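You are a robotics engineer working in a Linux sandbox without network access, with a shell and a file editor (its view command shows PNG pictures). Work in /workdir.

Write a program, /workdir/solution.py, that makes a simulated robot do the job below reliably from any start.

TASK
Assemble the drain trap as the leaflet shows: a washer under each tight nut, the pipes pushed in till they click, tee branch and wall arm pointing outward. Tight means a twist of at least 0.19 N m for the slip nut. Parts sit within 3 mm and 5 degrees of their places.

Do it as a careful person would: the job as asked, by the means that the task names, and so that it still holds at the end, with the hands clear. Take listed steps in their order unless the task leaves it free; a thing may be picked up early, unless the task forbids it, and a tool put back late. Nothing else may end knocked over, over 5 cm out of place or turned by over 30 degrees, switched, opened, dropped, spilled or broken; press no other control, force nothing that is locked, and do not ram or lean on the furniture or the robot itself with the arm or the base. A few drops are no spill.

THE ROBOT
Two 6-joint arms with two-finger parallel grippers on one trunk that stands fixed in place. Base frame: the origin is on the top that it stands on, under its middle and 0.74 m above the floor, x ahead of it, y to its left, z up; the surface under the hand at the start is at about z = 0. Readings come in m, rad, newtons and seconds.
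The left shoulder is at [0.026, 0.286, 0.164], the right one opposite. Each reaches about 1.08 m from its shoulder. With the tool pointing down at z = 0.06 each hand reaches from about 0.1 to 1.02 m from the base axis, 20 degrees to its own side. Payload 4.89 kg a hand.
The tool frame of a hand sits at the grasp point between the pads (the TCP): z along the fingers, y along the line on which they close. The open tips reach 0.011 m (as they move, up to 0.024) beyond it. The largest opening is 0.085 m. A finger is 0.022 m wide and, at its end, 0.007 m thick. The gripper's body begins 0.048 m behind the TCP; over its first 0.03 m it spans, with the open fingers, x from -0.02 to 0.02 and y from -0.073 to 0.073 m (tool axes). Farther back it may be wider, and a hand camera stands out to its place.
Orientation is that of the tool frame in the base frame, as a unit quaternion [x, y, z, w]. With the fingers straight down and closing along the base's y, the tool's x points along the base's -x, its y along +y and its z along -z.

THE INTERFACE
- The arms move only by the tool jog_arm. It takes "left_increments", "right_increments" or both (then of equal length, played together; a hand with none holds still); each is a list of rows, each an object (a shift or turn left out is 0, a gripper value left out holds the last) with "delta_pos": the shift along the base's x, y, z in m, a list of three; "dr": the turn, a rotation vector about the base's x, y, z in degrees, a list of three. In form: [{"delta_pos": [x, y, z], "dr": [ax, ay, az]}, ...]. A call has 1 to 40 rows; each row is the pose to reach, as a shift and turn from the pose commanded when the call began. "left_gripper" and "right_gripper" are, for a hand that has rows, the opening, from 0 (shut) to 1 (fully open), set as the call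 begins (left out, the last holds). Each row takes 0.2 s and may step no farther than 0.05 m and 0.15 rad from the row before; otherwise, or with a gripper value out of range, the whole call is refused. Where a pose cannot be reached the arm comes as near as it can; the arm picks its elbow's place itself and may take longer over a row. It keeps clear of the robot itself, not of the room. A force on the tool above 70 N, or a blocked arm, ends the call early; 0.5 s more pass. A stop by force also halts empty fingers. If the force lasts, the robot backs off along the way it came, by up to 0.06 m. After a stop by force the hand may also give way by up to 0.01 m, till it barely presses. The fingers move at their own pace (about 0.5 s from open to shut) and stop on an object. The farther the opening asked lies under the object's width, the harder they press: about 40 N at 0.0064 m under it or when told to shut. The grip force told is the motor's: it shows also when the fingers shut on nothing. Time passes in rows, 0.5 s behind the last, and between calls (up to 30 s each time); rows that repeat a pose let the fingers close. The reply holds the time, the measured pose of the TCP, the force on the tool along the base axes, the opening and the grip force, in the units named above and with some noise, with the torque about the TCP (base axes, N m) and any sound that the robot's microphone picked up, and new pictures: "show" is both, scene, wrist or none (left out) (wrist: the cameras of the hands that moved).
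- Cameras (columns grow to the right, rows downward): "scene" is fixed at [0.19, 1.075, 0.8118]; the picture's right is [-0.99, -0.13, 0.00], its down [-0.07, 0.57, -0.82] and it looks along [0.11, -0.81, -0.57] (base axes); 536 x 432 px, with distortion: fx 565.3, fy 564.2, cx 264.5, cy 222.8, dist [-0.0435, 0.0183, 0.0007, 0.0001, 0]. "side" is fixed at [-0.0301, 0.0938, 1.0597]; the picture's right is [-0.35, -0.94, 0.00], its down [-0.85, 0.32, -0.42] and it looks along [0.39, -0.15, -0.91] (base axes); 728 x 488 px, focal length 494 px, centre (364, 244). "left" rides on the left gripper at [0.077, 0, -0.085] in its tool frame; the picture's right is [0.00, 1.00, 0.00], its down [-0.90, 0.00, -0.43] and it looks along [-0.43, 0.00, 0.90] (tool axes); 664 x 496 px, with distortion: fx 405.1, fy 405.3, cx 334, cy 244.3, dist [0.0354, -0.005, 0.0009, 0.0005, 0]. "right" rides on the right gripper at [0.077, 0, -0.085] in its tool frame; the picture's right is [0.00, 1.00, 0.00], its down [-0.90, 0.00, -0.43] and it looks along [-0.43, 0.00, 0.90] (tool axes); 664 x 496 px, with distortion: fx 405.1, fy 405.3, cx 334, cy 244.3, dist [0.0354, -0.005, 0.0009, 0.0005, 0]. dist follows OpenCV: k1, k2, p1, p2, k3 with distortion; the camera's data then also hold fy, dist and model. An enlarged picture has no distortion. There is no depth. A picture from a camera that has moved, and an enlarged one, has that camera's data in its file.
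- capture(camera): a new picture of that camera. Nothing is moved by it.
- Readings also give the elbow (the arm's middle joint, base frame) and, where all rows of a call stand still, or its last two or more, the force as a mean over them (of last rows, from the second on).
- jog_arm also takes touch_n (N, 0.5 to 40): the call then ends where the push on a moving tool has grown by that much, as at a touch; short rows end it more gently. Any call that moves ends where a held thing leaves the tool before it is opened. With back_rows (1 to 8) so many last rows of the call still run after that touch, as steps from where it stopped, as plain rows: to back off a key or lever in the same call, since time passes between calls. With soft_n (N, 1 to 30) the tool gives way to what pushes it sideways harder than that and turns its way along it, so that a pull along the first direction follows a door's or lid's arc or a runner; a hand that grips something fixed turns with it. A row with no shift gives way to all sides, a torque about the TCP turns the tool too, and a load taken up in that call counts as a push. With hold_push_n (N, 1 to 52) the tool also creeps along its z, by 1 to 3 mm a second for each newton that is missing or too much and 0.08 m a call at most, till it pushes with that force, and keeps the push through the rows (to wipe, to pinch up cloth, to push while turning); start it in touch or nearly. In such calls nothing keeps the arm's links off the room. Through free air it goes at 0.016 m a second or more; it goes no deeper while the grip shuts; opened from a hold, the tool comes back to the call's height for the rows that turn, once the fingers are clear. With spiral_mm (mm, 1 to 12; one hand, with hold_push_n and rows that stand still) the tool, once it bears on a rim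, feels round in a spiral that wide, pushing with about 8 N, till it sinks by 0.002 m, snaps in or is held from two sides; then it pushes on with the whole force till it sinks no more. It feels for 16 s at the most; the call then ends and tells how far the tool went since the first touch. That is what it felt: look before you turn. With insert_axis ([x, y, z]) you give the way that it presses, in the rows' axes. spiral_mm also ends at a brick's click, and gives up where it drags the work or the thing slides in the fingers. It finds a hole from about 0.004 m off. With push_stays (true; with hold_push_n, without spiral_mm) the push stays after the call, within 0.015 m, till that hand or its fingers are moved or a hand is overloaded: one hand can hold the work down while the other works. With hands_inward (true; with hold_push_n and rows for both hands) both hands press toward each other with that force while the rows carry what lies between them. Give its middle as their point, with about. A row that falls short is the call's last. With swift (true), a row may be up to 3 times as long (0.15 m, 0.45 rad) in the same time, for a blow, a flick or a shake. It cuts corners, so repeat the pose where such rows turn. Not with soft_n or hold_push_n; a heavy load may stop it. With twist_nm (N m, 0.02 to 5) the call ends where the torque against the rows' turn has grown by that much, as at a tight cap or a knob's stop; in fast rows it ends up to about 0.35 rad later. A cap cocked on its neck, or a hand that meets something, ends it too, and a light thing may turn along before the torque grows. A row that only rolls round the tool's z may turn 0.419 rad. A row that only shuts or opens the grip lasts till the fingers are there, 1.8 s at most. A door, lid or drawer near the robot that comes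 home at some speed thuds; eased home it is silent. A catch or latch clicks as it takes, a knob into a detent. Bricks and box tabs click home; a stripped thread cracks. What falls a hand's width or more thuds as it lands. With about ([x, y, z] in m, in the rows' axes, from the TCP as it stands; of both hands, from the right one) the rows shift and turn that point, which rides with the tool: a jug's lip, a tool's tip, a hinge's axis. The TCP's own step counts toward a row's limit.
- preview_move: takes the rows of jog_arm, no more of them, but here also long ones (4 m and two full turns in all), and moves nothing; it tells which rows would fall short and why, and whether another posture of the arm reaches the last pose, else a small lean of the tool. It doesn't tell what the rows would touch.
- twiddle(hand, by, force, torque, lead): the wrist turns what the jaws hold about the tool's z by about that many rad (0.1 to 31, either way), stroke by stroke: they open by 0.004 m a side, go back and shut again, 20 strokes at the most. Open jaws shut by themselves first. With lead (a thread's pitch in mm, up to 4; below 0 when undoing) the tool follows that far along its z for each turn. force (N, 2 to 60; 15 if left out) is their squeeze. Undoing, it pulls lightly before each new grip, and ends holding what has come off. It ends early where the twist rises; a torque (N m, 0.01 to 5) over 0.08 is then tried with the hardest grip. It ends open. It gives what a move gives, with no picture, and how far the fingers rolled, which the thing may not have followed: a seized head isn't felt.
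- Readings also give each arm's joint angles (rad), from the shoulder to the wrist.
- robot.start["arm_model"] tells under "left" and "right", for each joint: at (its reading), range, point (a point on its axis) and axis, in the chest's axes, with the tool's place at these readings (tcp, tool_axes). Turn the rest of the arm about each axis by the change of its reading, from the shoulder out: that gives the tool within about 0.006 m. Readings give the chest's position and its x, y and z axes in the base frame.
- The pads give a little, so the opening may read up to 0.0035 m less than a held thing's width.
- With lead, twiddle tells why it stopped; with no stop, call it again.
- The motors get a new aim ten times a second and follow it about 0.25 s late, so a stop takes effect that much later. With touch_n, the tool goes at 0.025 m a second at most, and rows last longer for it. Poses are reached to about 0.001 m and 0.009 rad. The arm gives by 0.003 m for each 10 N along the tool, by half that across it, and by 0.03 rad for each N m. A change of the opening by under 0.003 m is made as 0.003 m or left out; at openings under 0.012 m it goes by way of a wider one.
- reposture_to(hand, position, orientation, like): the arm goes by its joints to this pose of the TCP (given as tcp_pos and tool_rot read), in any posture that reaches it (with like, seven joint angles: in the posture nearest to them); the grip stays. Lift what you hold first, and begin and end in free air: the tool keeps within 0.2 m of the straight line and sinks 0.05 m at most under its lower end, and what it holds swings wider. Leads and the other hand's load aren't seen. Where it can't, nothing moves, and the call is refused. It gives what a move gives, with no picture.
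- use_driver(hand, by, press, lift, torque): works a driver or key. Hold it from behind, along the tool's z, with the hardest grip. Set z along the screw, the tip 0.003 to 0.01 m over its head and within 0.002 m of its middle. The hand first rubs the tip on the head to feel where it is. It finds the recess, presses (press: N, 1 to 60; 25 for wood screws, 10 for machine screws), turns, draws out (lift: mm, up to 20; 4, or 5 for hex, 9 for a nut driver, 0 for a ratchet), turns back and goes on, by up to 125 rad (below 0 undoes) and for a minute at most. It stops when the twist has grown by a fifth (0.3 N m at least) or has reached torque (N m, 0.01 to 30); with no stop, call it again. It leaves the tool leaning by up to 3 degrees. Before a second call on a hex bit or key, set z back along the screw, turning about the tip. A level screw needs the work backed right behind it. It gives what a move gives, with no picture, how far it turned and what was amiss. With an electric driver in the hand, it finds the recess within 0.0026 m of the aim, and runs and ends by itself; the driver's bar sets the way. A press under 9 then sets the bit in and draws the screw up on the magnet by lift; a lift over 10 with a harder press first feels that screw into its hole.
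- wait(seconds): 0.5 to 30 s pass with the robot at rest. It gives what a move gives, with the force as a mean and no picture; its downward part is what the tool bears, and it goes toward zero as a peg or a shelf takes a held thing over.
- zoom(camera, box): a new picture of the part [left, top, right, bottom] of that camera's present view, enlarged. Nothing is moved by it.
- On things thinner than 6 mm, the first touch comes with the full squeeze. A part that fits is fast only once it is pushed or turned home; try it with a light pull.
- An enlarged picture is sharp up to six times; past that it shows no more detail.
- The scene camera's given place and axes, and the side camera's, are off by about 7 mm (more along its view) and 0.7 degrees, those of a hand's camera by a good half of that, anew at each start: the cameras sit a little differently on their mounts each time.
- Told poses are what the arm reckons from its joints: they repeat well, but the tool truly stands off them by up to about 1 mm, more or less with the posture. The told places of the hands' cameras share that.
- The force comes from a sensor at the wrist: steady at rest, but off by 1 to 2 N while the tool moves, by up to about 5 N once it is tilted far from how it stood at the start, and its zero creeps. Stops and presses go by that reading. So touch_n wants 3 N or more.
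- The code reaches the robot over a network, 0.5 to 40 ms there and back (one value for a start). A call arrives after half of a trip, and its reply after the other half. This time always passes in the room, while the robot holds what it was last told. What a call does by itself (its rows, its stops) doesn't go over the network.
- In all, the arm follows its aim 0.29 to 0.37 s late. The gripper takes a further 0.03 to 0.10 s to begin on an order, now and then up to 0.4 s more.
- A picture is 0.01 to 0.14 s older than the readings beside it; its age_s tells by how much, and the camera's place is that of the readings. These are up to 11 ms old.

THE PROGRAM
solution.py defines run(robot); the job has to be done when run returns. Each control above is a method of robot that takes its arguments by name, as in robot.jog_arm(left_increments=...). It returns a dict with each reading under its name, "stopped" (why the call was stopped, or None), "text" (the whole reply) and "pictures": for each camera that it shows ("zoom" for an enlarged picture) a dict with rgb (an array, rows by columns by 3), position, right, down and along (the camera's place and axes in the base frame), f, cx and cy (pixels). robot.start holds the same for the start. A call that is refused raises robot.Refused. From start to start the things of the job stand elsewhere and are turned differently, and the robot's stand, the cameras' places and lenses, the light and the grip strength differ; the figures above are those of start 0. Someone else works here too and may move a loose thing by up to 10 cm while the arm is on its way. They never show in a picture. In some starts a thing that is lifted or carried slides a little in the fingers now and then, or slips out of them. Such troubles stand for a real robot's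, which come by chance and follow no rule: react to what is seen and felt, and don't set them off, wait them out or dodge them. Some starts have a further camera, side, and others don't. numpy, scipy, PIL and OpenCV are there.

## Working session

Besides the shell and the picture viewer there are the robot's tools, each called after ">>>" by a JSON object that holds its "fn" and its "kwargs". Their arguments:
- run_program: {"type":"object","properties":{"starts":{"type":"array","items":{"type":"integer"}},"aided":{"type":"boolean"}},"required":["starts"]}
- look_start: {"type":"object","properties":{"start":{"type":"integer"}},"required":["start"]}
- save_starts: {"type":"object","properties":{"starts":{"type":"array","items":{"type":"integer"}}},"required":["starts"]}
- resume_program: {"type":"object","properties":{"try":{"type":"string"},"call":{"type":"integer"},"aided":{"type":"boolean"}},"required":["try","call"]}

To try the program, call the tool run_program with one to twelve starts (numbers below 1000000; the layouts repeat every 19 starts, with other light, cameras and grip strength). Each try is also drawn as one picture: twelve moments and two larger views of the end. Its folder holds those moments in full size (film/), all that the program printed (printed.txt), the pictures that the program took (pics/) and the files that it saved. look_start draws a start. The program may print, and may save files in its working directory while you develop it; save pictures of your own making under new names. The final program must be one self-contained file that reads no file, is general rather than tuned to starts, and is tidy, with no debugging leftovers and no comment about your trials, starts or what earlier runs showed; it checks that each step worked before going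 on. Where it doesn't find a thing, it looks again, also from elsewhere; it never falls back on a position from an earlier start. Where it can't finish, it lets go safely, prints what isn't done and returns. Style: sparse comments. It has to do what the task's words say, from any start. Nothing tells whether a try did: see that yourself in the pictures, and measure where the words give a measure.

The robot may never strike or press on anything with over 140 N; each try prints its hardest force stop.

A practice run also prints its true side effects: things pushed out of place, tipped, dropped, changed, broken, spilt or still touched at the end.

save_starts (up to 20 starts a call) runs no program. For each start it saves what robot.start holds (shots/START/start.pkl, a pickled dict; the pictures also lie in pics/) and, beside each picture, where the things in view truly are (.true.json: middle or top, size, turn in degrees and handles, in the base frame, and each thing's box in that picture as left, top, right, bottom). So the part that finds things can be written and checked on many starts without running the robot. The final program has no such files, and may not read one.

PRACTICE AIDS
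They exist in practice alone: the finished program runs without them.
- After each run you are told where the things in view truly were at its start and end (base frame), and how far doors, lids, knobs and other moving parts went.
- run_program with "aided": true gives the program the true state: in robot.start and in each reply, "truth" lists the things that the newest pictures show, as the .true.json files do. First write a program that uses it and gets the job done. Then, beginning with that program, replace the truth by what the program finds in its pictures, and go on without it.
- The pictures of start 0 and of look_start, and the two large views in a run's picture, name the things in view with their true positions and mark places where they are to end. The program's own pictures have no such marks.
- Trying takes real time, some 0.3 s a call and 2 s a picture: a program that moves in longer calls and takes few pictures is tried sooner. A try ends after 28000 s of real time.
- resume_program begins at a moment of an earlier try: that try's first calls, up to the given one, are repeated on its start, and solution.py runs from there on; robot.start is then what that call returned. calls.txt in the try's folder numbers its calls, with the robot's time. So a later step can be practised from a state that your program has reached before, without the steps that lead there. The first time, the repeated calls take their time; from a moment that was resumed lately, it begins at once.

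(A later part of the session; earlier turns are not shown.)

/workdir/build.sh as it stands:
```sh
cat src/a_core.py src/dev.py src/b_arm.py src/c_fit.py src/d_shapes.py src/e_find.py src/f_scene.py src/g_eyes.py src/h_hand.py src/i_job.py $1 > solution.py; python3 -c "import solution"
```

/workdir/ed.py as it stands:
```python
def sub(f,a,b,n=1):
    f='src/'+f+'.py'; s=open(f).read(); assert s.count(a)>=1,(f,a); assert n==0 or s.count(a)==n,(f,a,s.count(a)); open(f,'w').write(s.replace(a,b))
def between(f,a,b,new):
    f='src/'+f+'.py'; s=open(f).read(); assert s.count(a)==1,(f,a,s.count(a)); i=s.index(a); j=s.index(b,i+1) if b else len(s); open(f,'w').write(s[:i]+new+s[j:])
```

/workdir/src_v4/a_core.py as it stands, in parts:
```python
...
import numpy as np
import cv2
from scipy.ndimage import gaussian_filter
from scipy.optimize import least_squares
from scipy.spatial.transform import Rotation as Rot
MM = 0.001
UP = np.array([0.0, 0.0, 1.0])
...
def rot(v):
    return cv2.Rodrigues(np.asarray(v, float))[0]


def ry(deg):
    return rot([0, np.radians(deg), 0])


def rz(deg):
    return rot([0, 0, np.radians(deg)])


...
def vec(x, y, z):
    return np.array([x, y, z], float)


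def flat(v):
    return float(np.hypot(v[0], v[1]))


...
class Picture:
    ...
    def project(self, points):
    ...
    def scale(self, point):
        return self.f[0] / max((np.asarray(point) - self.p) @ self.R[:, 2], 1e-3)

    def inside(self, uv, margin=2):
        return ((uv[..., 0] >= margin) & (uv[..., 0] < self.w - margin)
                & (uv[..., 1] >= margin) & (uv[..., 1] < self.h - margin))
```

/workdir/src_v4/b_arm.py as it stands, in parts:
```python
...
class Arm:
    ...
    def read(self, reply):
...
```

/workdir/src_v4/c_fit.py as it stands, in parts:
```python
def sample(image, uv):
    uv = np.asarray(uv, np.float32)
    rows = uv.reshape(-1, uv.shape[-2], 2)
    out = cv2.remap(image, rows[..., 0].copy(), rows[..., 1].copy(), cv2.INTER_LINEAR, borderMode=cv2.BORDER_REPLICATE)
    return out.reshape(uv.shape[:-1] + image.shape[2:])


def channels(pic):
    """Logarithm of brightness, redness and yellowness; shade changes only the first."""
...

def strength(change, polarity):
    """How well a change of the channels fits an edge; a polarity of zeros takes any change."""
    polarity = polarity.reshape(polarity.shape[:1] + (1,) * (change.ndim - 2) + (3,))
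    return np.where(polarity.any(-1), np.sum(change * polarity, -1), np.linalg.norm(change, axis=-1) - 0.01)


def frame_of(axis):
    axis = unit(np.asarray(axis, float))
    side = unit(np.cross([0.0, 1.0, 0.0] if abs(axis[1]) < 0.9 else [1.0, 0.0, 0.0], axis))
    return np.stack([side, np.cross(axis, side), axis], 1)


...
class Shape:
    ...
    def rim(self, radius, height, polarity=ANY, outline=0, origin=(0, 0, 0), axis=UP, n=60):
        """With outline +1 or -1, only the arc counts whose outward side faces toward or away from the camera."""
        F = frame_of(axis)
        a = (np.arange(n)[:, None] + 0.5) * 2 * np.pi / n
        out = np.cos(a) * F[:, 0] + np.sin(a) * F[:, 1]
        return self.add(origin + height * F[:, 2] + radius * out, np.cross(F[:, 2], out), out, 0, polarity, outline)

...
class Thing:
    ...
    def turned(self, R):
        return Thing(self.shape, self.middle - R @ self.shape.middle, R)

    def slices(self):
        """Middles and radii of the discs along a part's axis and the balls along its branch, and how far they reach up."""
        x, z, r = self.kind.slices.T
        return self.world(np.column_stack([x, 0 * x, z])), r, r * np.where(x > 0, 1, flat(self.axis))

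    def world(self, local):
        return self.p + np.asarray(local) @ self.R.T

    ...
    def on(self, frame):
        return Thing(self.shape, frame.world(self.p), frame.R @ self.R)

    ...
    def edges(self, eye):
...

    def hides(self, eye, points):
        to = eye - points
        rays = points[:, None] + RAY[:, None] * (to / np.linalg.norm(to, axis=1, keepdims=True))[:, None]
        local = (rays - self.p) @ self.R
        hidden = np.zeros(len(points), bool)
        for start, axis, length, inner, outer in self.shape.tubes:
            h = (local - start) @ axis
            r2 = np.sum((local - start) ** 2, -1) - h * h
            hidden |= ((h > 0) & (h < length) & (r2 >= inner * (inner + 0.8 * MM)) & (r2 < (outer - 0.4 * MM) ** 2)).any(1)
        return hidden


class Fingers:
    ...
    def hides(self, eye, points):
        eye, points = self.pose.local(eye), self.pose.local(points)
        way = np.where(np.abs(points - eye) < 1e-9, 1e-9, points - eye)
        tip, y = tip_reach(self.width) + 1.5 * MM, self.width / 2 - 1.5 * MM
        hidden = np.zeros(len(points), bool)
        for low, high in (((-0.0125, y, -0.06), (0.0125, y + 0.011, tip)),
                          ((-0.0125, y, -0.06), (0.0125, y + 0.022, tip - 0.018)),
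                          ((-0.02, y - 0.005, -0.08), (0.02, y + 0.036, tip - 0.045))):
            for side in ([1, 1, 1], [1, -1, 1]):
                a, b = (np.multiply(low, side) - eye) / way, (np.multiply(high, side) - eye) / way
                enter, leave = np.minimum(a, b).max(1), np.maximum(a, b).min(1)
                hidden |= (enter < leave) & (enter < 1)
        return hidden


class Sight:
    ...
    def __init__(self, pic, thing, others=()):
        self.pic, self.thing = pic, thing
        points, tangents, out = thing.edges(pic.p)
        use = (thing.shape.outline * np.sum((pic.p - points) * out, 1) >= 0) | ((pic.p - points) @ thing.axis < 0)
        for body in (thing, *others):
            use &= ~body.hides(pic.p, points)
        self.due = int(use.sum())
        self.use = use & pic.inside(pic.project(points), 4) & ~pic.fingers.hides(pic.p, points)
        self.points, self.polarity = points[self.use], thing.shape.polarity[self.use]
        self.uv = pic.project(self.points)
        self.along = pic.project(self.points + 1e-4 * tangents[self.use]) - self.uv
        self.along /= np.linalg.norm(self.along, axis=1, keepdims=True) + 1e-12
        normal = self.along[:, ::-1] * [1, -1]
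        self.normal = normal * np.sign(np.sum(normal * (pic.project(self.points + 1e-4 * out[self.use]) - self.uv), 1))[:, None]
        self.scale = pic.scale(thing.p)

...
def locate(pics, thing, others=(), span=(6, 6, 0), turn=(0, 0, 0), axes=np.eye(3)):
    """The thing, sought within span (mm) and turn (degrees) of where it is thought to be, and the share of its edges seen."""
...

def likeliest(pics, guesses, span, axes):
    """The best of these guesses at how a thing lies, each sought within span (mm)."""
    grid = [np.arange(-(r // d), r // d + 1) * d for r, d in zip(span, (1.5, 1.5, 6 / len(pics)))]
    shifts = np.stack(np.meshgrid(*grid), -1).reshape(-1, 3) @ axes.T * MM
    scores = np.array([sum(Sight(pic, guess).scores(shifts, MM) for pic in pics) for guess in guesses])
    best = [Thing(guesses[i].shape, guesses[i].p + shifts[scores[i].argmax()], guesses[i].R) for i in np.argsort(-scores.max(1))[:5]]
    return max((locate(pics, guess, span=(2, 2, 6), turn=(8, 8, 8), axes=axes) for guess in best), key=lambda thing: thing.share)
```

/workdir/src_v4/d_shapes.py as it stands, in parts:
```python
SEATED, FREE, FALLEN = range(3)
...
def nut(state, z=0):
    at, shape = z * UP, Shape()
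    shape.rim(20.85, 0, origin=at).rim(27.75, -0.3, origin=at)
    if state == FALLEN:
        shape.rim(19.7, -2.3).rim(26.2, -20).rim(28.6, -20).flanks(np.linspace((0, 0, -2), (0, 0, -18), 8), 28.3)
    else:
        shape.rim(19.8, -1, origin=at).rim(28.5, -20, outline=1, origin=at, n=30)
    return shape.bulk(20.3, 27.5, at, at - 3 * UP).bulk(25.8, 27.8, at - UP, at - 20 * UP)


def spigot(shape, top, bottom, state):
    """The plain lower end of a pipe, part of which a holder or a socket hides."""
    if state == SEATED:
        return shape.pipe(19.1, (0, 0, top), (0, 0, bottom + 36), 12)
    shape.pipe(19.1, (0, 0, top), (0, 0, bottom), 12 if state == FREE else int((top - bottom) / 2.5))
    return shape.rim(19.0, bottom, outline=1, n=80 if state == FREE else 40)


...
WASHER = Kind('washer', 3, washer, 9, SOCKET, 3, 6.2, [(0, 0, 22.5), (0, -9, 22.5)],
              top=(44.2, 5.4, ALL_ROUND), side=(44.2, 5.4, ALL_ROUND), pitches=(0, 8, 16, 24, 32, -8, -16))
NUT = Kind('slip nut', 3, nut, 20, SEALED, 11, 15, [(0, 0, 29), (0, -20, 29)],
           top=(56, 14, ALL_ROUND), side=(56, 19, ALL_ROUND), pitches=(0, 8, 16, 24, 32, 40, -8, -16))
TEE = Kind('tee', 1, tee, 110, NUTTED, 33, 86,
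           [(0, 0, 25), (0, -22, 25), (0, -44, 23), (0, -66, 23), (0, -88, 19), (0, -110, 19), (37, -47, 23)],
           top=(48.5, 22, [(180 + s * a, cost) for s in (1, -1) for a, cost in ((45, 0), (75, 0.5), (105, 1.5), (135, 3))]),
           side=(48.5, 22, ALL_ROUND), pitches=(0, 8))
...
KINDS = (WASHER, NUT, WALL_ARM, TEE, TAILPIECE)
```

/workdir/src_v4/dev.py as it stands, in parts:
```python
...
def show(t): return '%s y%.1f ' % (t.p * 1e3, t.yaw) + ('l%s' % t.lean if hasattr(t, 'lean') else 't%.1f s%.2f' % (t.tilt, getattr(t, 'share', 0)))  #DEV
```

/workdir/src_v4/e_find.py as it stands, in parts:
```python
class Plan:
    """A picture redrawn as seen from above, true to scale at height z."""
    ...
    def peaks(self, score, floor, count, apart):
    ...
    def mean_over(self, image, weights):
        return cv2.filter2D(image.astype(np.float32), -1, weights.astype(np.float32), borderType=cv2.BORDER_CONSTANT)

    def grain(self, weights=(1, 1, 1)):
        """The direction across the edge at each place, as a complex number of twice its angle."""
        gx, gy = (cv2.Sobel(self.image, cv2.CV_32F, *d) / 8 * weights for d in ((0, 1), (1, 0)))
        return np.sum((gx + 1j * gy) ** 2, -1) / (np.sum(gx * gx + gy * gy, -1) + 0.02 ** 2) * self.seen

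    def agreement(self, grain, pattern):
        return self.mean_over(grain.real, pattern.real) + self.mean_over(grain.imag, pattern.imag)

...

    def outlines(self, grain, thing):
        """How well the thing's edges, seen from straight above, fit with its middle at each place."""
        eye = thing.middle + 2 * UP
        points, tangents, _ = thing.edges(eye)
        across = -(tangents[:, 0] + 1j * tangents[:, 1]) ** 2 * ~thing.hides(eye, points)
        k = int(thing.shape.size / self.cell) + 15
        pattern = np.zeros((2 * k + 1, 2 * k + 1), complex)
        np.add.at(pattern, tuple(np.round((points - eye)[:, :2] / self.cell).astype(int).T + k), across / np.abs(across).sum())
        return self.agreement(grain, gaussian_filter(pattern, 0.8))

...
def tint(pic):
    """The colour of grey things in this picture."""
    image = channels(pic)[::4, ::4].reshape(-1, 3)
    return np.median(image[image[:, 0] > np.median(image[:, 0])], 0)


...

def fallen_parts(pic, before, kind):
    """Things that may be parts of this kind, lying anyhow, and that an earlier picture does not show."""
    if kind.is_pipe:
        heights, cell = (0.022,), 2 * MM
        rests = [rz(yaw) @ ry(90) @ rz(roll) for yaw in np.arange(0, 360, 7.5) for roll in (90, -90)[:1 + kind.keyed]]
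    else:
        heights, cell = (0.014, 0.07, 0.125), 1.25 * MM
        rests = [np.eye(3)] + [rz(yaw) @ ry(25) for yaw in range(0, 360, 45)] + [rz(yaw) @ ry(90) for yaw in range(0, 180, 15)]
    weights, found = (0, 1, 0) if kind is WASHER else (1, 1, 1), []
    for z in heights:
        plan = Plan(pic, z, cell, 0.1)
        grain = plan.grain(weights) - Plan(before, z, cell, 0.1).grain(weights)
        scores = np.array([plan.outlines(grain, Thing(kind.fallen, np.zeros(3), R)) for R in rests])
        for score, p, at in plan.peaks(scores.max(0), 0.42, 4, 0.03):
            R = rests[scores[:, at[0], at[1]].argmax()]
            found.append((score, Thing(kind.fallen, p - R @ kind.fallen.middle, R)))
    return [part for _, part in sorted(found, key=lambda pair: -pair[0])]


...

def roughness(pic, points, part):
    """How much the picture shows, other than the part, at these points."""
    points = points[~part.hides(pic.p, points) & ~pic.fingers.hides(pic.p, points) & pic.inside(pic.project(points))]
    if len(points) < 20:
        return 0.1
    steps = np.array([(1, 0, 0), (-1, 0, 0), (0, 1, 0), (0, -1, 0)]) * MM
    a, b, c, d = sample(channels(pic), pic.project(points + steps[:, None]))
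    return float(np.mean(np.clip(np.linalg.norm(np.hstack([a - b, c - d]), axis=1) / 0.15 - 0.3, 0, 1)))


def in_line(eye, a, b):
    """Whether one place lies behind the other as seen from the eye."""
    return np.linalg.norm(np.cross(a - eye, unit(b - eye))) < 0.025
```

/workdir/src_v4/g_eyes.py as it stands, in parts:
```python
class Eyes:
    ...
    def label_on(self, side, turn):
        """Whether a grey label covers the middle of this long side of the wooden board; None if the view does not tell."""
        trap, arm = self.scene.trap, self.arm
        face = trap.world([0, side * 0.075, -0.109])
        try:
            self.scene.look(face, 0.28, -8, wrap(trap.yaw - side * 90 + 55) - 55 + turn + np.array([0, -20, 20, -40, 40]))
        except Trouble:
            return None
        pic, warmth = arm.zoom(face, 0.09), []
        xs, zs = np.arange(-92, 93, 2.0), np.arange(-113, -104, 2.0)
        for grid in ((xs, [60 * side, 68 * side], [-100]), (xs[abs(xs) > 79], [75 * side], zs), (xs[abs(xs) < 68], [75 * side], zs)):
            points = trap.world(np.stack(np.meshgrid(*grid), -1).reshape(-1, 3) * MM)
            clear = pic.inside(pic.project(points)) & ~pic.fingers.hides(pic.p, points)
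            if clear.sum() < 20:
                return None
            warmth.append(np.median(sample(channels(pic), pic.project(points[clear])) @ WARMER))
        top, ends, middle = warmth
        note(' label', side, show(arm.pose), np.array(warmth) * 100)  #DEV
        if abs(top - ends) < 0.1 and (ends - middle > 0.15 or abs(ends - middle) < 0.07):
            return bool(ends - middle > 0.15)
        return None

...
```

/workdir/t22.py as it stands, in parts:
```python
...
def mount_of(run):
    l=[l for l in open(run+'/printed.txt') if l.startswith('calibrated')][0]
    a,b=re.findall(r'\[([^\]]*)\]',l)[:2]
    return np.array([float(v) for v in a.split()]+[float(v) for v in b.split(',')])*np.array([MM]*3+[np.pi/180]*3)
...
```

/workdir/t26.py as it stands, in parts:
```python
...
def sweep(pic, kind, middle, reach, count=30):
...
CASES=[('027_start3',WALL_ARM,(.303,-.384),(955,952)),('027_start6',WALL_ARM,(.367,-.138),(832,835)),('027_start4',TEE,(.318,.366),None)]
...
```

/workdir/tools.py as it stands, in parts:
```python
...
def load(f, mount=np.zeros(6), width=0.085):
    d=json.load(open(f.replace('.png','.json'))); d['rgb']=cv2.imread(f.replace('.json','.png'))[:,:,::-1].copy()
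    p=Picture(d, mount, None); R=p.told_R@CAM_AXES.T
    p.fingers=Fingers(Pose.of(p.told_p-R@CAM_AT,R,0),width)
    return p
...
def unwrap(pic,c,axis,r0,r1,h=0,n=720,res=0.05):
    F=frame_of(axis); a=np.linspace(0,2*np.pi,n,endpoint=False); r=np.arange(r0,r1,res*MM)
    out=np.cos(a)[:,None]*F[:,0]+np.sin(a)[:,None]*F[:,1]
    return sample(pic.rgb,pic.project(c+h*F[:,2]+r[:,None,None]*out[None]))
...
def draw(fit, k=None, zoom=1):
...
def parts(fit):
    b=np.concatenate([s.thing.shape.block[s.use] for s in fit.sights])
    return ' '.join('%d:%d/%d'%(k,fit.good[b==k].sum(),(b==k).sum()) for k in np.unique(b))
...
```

View /workdir/m1.png

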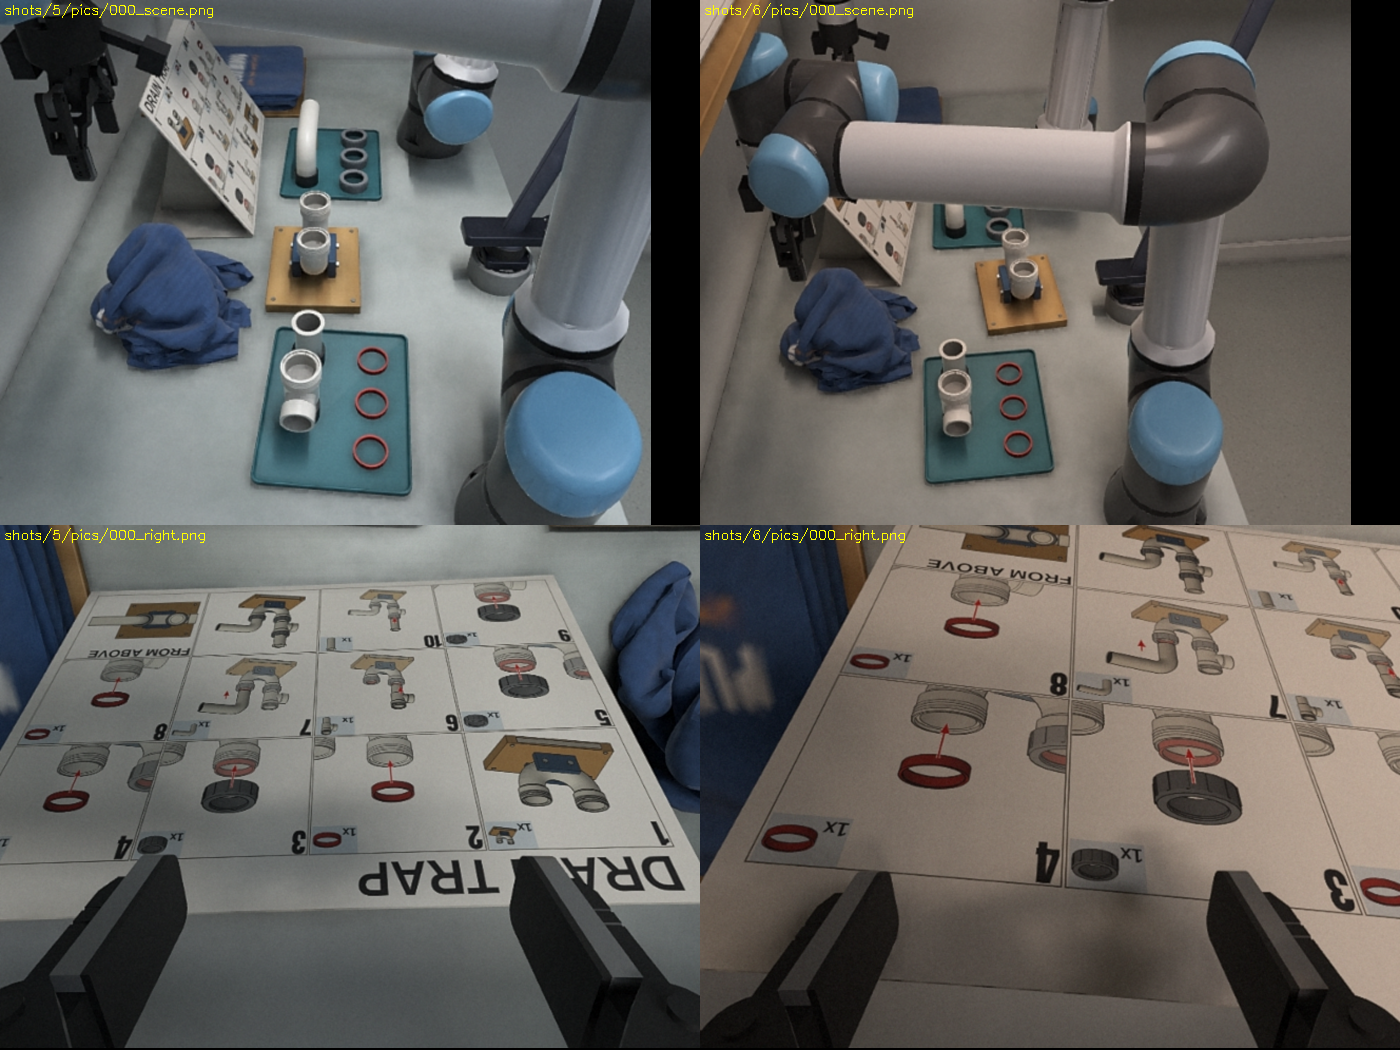

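```bash
cd /workdir && python3 - <<'E'
from ed import *
sub('a_core','import cv2\nfrom scipy.ndimage','import cv2\nfrom numpy.lib.stride_tricks import sliding_window_view\nfrom scipy.ndimage')
sub('c_fit','''def strength(change''','''def grain(image):
    """The direction across the edge at each place, as a complex number of twice its angle."""
    gx, gy = (cv2.Sobel(image.astype(np.float32), cv2.CV_32F, *d) / 8 for d in ((0, 1), (1, 0)))
    return np.sum((gx + 1j * gy) ** 2, -1) / (np.sum(gx * gx + gy * gy, -1) + 0.02 ** 2)


def strength(change''')
sub('c_fit','''    def hides(self, eye, points):
        to = eye - points
        rays''','''    def distances(self, points):
        local, gaps = self.local(points), []
        for start, axis, length, _, outer in self.shape.tubes:
            h = (local - start) @ axis
            r = np.linalg.norm(local - start - h[..., None] * axis, axis=-1)
            gaps.append(np.hypot(np.maximum(r - outer, 0), h - np.clip(h, 0, length)))
        return np.min(gaps, 0)

    def hides(self, eye, points):
        to = eye - points
        rays''')
sub('c_fit','''def likeliest(''','''def sweep(pic, shape, middle, reach=0.04):
    """The poses, out of all that a thing with its middle near this place may have, whose outlines fit the picture best."""
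    F, far, cell = frame_of(pic.p - middle), np.linalg.norm(pic.p - middle), shape.size / 32
    k = int(reach / cell)
    places = middle + np.moveaxis(np.mgrid[-k - 40:k + 41, -k - 40:k + 41], 0, -1) * cell @ F[:, :2].T
    image = sample(cv2.GaussianBlur(channels(pic), (0, 0), 0.4 * cell * pic.scale(middle)), pic.project(places))
    across = grain(image) * pic.shows(places)
    maps = np.array([gaussian_filter((across * np.exp(-2j * np.pi * d / 16)).real, 1.0) for d in range(16)], np.float32)
    windows = sliding_window_view(maps, (2 * k + 1, 2 * k + 1), (1, 2))
    spins, found = np.radians(np.arange(0, 360, 6.0))[:, None], []
    for tilt in range(0, 181, 15):
        for roll in np.linspace(0, 360, int(24 * np.sin(np.radians(tilt))) * shape.kind.keyed + 1, endpoint=False):
            thing = Thing(shape, -shape.middle).turned(ry(tilt) @ rz(roll))
            points, tangents, _ = thing.edges(far * UP)
            use = np.flatnonzero(~thing.hides(far * UP, points))[::2]
            at, along = (v[use, :2] @ [1, 1j] * np.exp(1j * spins) for v in (points, tangents))
            at *= far / (far - points[use, 2]) / cell
            i, j = (np.clip(np.round(v).astype(int) + 40, 0, 80) for v in (at.real, at.imag))
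            d = np.round(np.angle(along) * 16 / np.pi + 8).astype(int) % 16
            weight = np.abs(along[0]).astype(np.float32)
            scores = np.einsum('spij,p->sij', windows[d, i, j], weight / (weight.sum() + 10))
            for s in np.argsort(-scores.max((1, 2)))[:2]:
                shift = (np.array(np.unravel_index(scores[s].argmax(), scores.shape[1:])) - k) * cell
                found.append((scores[s].max(), thing.on(Thing(None, middle + F[:, :2] @ shift, F @ rot(spins[s, 0] * UP)))))
    return [thing for _, thing in sorted(found, key=lambda pair: -pair[0])[:14]]


def likeliest(''')
sub('a_core','''                & (uv[..., 1] >= margin) & (uv[..., 1] < self.h - margin))
''','''                & (uv[..., 1] >= margin) & (uv[..., 1] < self.h - margin))

    def shows(self, points, margin=2):
        return self.inside(self.project(points), margin) & ~self.fingers.hides(self.p, points)
''')
sub('c_fit','''        hidden = np.zeros(len(points), bool)
        for low, high in''','''        hidden = np.zeros(points.shape[:-1], bool)
        for low, high in''')
sub('c_fit','np.minimum(a, b).max(1), np.maximum(a, b).min(1)','np.minimum(a, b).max(-1), np.maximum(a, b).min(-1)')
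sub('c_fit','use & pic.inside(pic.project(points), 4) & ~pic.fingers.hides(pic.p, points)','use & pic.shows(points, 4)')
sub('g_eyes','pic.inside(pic.project(points)) & ~pic.fingers.hides(pic.p, points)','pic.shows(points)')
sub('e_find','~part.hides(pic.p, points) & ~pic.fingers.hides(pic.p, points) & pic.inside(pic.project(points))','pic.shows(points) & ~part.hides(pic.p, points)')
between('e_find','    def grain(self','    def agreement','''    def grain(self, weights=(1, 1, 1)):
        return grain(self.image * weights) * self.seen

''')
sub('e_find','''    def agreement(self, grain, pattern):
        return self.mean_over(grain.real, pattern.real) + self.mean_over(grain.imag, pattern.imag)''','''    def agreement(self, across, pattern):
        return self.mean_over(across.real, pattern.real) + self.mean_over(across.imag, pattern.imag)''')
sub('e_find','def outlines(self, grain, thing)','def outlines(self, across, thing)')
sub('e_find','across = -(tangents[:, 0]','due = -(tangents[:, 0]')
sub('e_find','across / np.abs(across).sum())\n        return self.agreement(grain,','due / np.abs(due).sum())\n        return self.agreement(across,')
between('e_find','def fallen_parts','def roughness','''def fallen_rings(pic, before, kind):
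    """Things that may be washers or nuts, lying anyhow, and that an earlier picture does not show."""
    rests = [np.eye(3)] + [rz(yaw) @ ry(25) for yaw in range(0, 360, 45)] + [rz(yaw) @ ry(90) for yaw in range(0, 180, 15)]
    weights, found = (0, 1, 0) if kind is WASHER else (1, 1, 1), []
    for z in (0.014, 0.07, 0.125):
        plan = Plan(pic, z, 1.25 * MM, 0.1)
        across = plan.grain(weights) - Plan(before, z, 1.25 * MM, 0.1).grain(weights)
        scores = np.array([plan.outlines(across, Thing(kind.fallen, np.zeros(3), R)) for R in rests])
        for score, p, at in plan.peaks(scores.max(0), 0.42, 4, 0.03):
            found.append((score, Thing(kind.fallen, p - kind.fallen.middle).turned(rests[scores[:, at[0], at[1]].argmax()])))
    return [part for _, part in sorted(found, key=lambda pair: -pair[0])[:4]]


def fallen_pipes(pic, before, kind, known):
    """Places where something light-coloured has appeared since an earlier picture, other than the known things."""
    plan = Plan(pic, 0.035, 4 * MM, 0.1)
    change, colour = plan.image - Plan(before, 0.035, 4 * MM, 0.1).image, plan.image - tint(pic)
    counts = pic.shows(plan.places) & before.shows(plan.places)
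    if not counts.any():
        return []
    change = np.linalg.norm(change - np.median(change[counts], 0), axis=-1)
    counts &= (colour[..., 0] > -0.45) & (np.linalg.norm(colour[..., 1:], axis=-1) < 0.15)
    for middle in (middle for thing in known for middle in thing.slices()[0]):
        counts &= ~in_line(pic.p, middle, plan.places, 0.034)
    score = gaussian_filter(np.clip(change / 0.1 - 0.3, 0, 1) * counts, 5.0)
    return [Thing(kind.fallen, p - kind.fallen.middle) for _, p, _ in plan.peaks(score, 0.2, 3, 0.07)]


def rivals(pic, part):
    """The ways in which a part may lie that is seen about there."""
    kind = part.kind
    if not kind.is_pipe:
        rests = [np.eye(3)] + [rz(yaw) @ ry(tilt) for tilt, step in ((12, 60), (24, 30), (36, 30)) for yaw in range(0, 360, step)]
        rests += [R @ ry(180) for R in rests if kind is NUT]
        rests += [rz(yaw) @ ry(tilt) for yaw in range(0, 360, 12) for tilt in (70, 90) if 50 < part.tilt < 130]
        return [Thing(kind.fallen, part.p, part.R).turned(R) for R in rests]
    if part.shape is not kind.fallen:
        return [part.turned(part.R @ rz(yaw) @ ry(tilt)) for yaw in (-8, 0, 8) for tilt in (0, 6)]
    axes = frame_of(pic.p - part.middle)
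    return [locate([pic], guess, (), (6, 6, 30), (10, 10, 8), axes) for guess in sweep(pic, kind.fallen, part.middle)]


''')
between('e_find','def in_line',None,'''def in_line(eye, a, b, within=0.025):
    """Whether b lies before or behind a as seen from the eye."""
    return np.linalg.norm(np.cross(a - eye, b - eye), axis=-1) < within * np.linalg.norm(b - eye, axis=-1)
''')
sub('d_shapes','''    return shape.rim(19.0, bottom, outline=1, n=80 if state == FREE else 40)''','''    if state == FALLEN:
        shape.rim(17.0, bottom, n=30)
    return shape.rim(19.0, bottom, outline=1, n=80 if state == FREE else 40)''')
E
bash build.sh; cat > t28.py <<'E'
from t22 import *
from t26 import CASES
exec(open('src/c_fit.py').read()); exec(open('src/d_shapes.py').read())
ims=[]
for run,kind,xy,ns in CASES:
    kind={k.name:k for k in KINDS}[kind.name]
    run='runs/'+run; m=mount_of(run); c=vec(*xy,.035)
    fs=sorted(glob.glob(run+'/pics/*_left.png'),key=lambda f:int(os.path.basename(f).split('_')[0]))
    early=[load(f,m) for f in fs[:9]]
    for f in fs[-7:-1]:
        pic=load(f,m,.052 if 'start6' in run else .085)
        before=min(early,key=lambda p:np.linalg.norm(p.p-pic.p)+np.linalg.norm(p.R-pic.R))
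        cands=fallen_pipes(pic,before,kind,[])
        print(run[-6:],os.path.basename(f),'%.3f'%np.linalg.norm(before.p-pic.p),[tuple((t.middle[:2]*1e3).astype(int).tolist()) for t in cands])
        for t in cands:
            if flat(t.middle-c)<.07:
                t0=time.time(); f=likeliest([pic],rivals(pic,t),(12,12,24),frame_of(pic.p-t.middle))
                print('    %.1f s'%(time.time()-t0),'%.2f'%f.share,f.middle*1e3,f.axis,parts(f.fit))
                im=draw(f.fit)[0]; u,v=pic.project(c).astype(int); im=cv2.copyMakeBorder(im,230,230,230,230,0); ims.append(cv2.resize(im[v+100:v+360,u+100:u+360],(300,300)))
ims+=[ims[0]*0]*(-len(ims)%5)
cv2.imwrite('m1.png',np.vstack([np.hstack(ims[i:i+5]) for i in range(0,len(ims),5)]))
E
python3 t28.py
```

```text
start3 952_left.png 0.002 [(182, -31), (90, -11), (322, -51)]
start3 955_left.png 0.001 [(286, -427), (390, -323), (358, -455)]
    4.1 s 1.00 [ 303.65 -383.18   50.86] [-0.38 -0.62  0.69] 0:21/21 1:21/21 2:30/30 3:30/30 4:31/31 5:22/22 6:22/22 8:19/19
start3 976_left.png 0.001 [(394, 236)]
start3 987_left.png 0.000 [(386, 236)]
start3 991_left.png 0.000 [(294, -439), (374, -331), (302, -367)]
    3.7 s 1.00 [ 303.2  -384.28   47.46] [-0.38 -0.61  0.7 ] 0:21/21 1:21/21 2:30/30 3:30/30 4:32/32 5:22/22 6:22/22 8:19/19
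    3.5 s 1.00 [ 303.2  -384.28   47.46] [-0.38 -0.61  0.7 ] 0:21/21 1:21/21 2:30/30 3:30/30 4:32/32 5:22/22 6:22/22 8:19/19
start3 996_left.png 0.001 [(174, -19), (246, -47), (386, -283)]
start6 832_left.png 0.001 [(354, -147), (426, -155), (282, -135)]
    3.5 s 0.97 [ 368.99 -139.82   38.03] [0.52 0.03 0.85] 0:21/21 1:21/21 2:30/30 3:30/30 4:28/33 5:22/22 6:22/22 8:19/19
    3.4 s 0.57 [ 384.69 -153.5    24.57] [0.24 0.29 0.93] 0:7/21 1:12/21 2:10/30 3:24/30 4:1/14 5:22/22 6:22/22 8:4/18
start6 835_left.png 0.001 [(366, -167), (154, -11), (350, -95)]
    3.4 s 0.90 [ 369.29 -140.65   39.83] [0.51 0.02 0.86] 0:10/21 1:21/21 2:26/27 3:13/13 5:22/22 6:22/22 8:17/19
    3.2 s 0.91 [ 369.26 -140.59   39.72] [0.51 0.02 0.86] 0:11/21 1:21/21 2:26/27 3:13/13 5:22/22 6:22/22 8:17/19
start6 845_left.png 0.001 []
start6 849_left.png 0.001 [(398, 232)]
start6 853_left.png 0.000 [(210, -43), (322, -123), (234, -183)]
    3.5 s 0.44 [300.23 -61.91 -21.95] [-0.8  -0.03  0.59] 0:6/21 1:3/21 2:30/30 3:10/30 4:12/33 5:16/22 6:8/22 8:3/19
start6 856_left.png 0.001 [(214, -199), (202, -127), (318, -139)]
    3.2 s 0.51 [ 310.08 -108.31   -7.67] [-0.09 -0.78  0.62] 0:3/21 1:10/21 2:30/30 3:5/30 4:12/32 5:22/22 6:13/22 8:6/19
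start4 593_left.png 0.001 [(186, -103), (78, -107), (362, 288)]
start4 597_left.png 0.001 [(178, -55)]
start4 600_left.png 0.001 [(330, 364), (402, 332)]
    4.6 s 0.54 [316.77 366.03  43.25] [ 0.11 -0.04  0.99] 0:10/60 1:8/10 2:0/10 3:4/6 4:0/2 5:3/4 6:16/16 7:16/16 8:16/19 9:24/36 10:0/1 13:3/4
start4 604_left.png 0.002 [(322, 364), (394, 332), (354, 200)]
    4.2 s 0.71 [316.25 364.76  59.63] [ 0.    0.01 -1.  ] 0:10/16 2:10/10 3:6/6 4:10/18 5:14/18 6:16/16 7:16/16 8:17/19 9:22/36 10:4/4 11:9/17 12:0/17 13:19/23
start4 607_left.png 0.001 [(198, -51), (126, -47)]
start4 610_left.png 0.001 [(210, -103), (118, -103), (358, 288)]
```

View /workdir/m1.png

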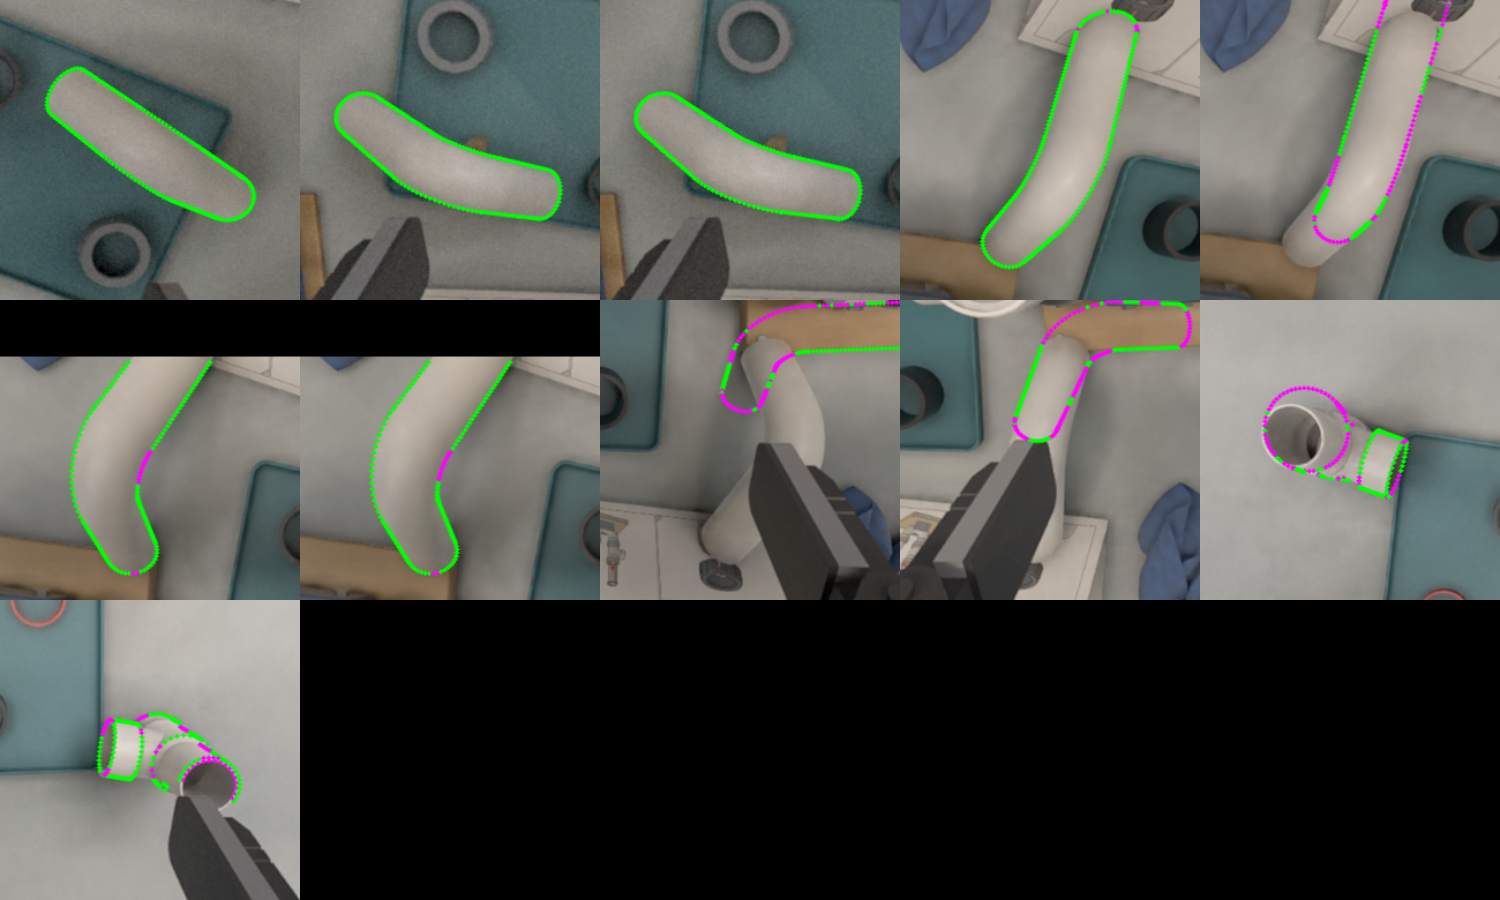

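```bash
cd /workdir && cat > t29.py <<'E'
from t22 import *
run='runs/027_start4'; m=mount_of(run)
pics=[load(f'{run}/pics/{n}_left.png',m) for n in (600,604)]
t=Thing(TEE.fallen,[.3175,.378,0.0],rz(-100)@np.diag([1,-1,-1.]))
t=locate(pics,t,(),(8,8,3),(3,3,8)); print(t.share,t.p*1e3,t.axis,parts(t.fit))
ims=[]
for pic in pics:
    u=unwrap(pic,t.world([0,0,-.11]),t.axis,.012,.024,res=.1).astype(float).mean(2)
    print(np.round(u.mean(1)[::4]).astype(int))
    f=locate([pic],t,(),(2,2,2),(1,1,1)); print(f.share,parts(f.fit))
    uv=pic.project(t.middle).astype(int)
    for im in (draw(f.fit)[0],pic.rgb[:,:,::-1]): ims.append(cv2.resize(im[uv[1]-70:uv[1]+70,uv[0]-70:uv[0]+70],(380,380),interpolation=cv2.INTER_CUBIC))
    r=sweep(pic,TEE.fallen,t.middle); print([(round(x.tilt),round(locate([pic],x,(),(6,6,30),(10,10,8),frame_of(pic.p-t.middle)).share,2)) for x in r])
cv2.imwrite('m1.png',np.hstack(ims))
E
python3 t29.py
```

```text
0.5915492957746479 [319.7  378.87   0.62] [-0.   -0.01 -1.  ] 0:18/27 1:0/10 2:10/20 3:8/25 4:14/36 5:22/37 6:29/32 7:32/32 8:31/39 9:29/72 10:11/21 11:16/34 12:14/48 13:60/64
[ 58  59  59  60  60  61  62  64  66  68  76  95 125 155 173 172 159 145 136 132 131 131 131 131 131 131 131 131 132 132]
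0.5956678700361011 0:8/10 1:0/10 2:10/10 3:3/18 4:6/18 5:11/19 6:8/16 7:16/16 8:15/20 9:15/36 10:8/17 11:9/17 12:16/30 13:40/40
[(176, np.float64(0.59)), (166, np.float64(0.47)), (166, np.float64(0.43)), (174, np.float64(0.4)), (172, np.float64(0.47)), (166, np.float64(0.32)), (166, np.float64(0.41)), (16, np.float64(0.49)), (165, np.float64(0.28)), (76, np.float64(0.37)), (166, np.float64(0.37)), (174, np.float64(0.35)), (166, np.float64(0.33)), (166, np.float64(0.34))]
[ 54  54  54  55  55  55  55  54  54  55  62  78  99 119 132 134 130 122 115 111 110 109 109 108 109 109 109 109 109 109]
0.6822429906542056 0:6/16 2:10/10 3:6/6 4:10/18 5:12/18 6:15/16 7:16/16 8:17/19 9:22/36 10:4/4 11:9/17 12:0/16 13:19/22
[(174, np.float64(0.7)), (151, np.float64(0.35)), (174, np.float64(0.45)), (154, np.float64(0.33)), (156, np.float64(0.24)), (171, np.float64(0.25)), (171, np.float64(0.68)), (154, np.float64(0.28)), (83, np.float64(0.4)), (67, np.float64(0.25)), (156, np.float64(0.28)), (17, np.float64(0.31)), (129, np.float64(0.31)), (145, np.float64(0.22))]
```

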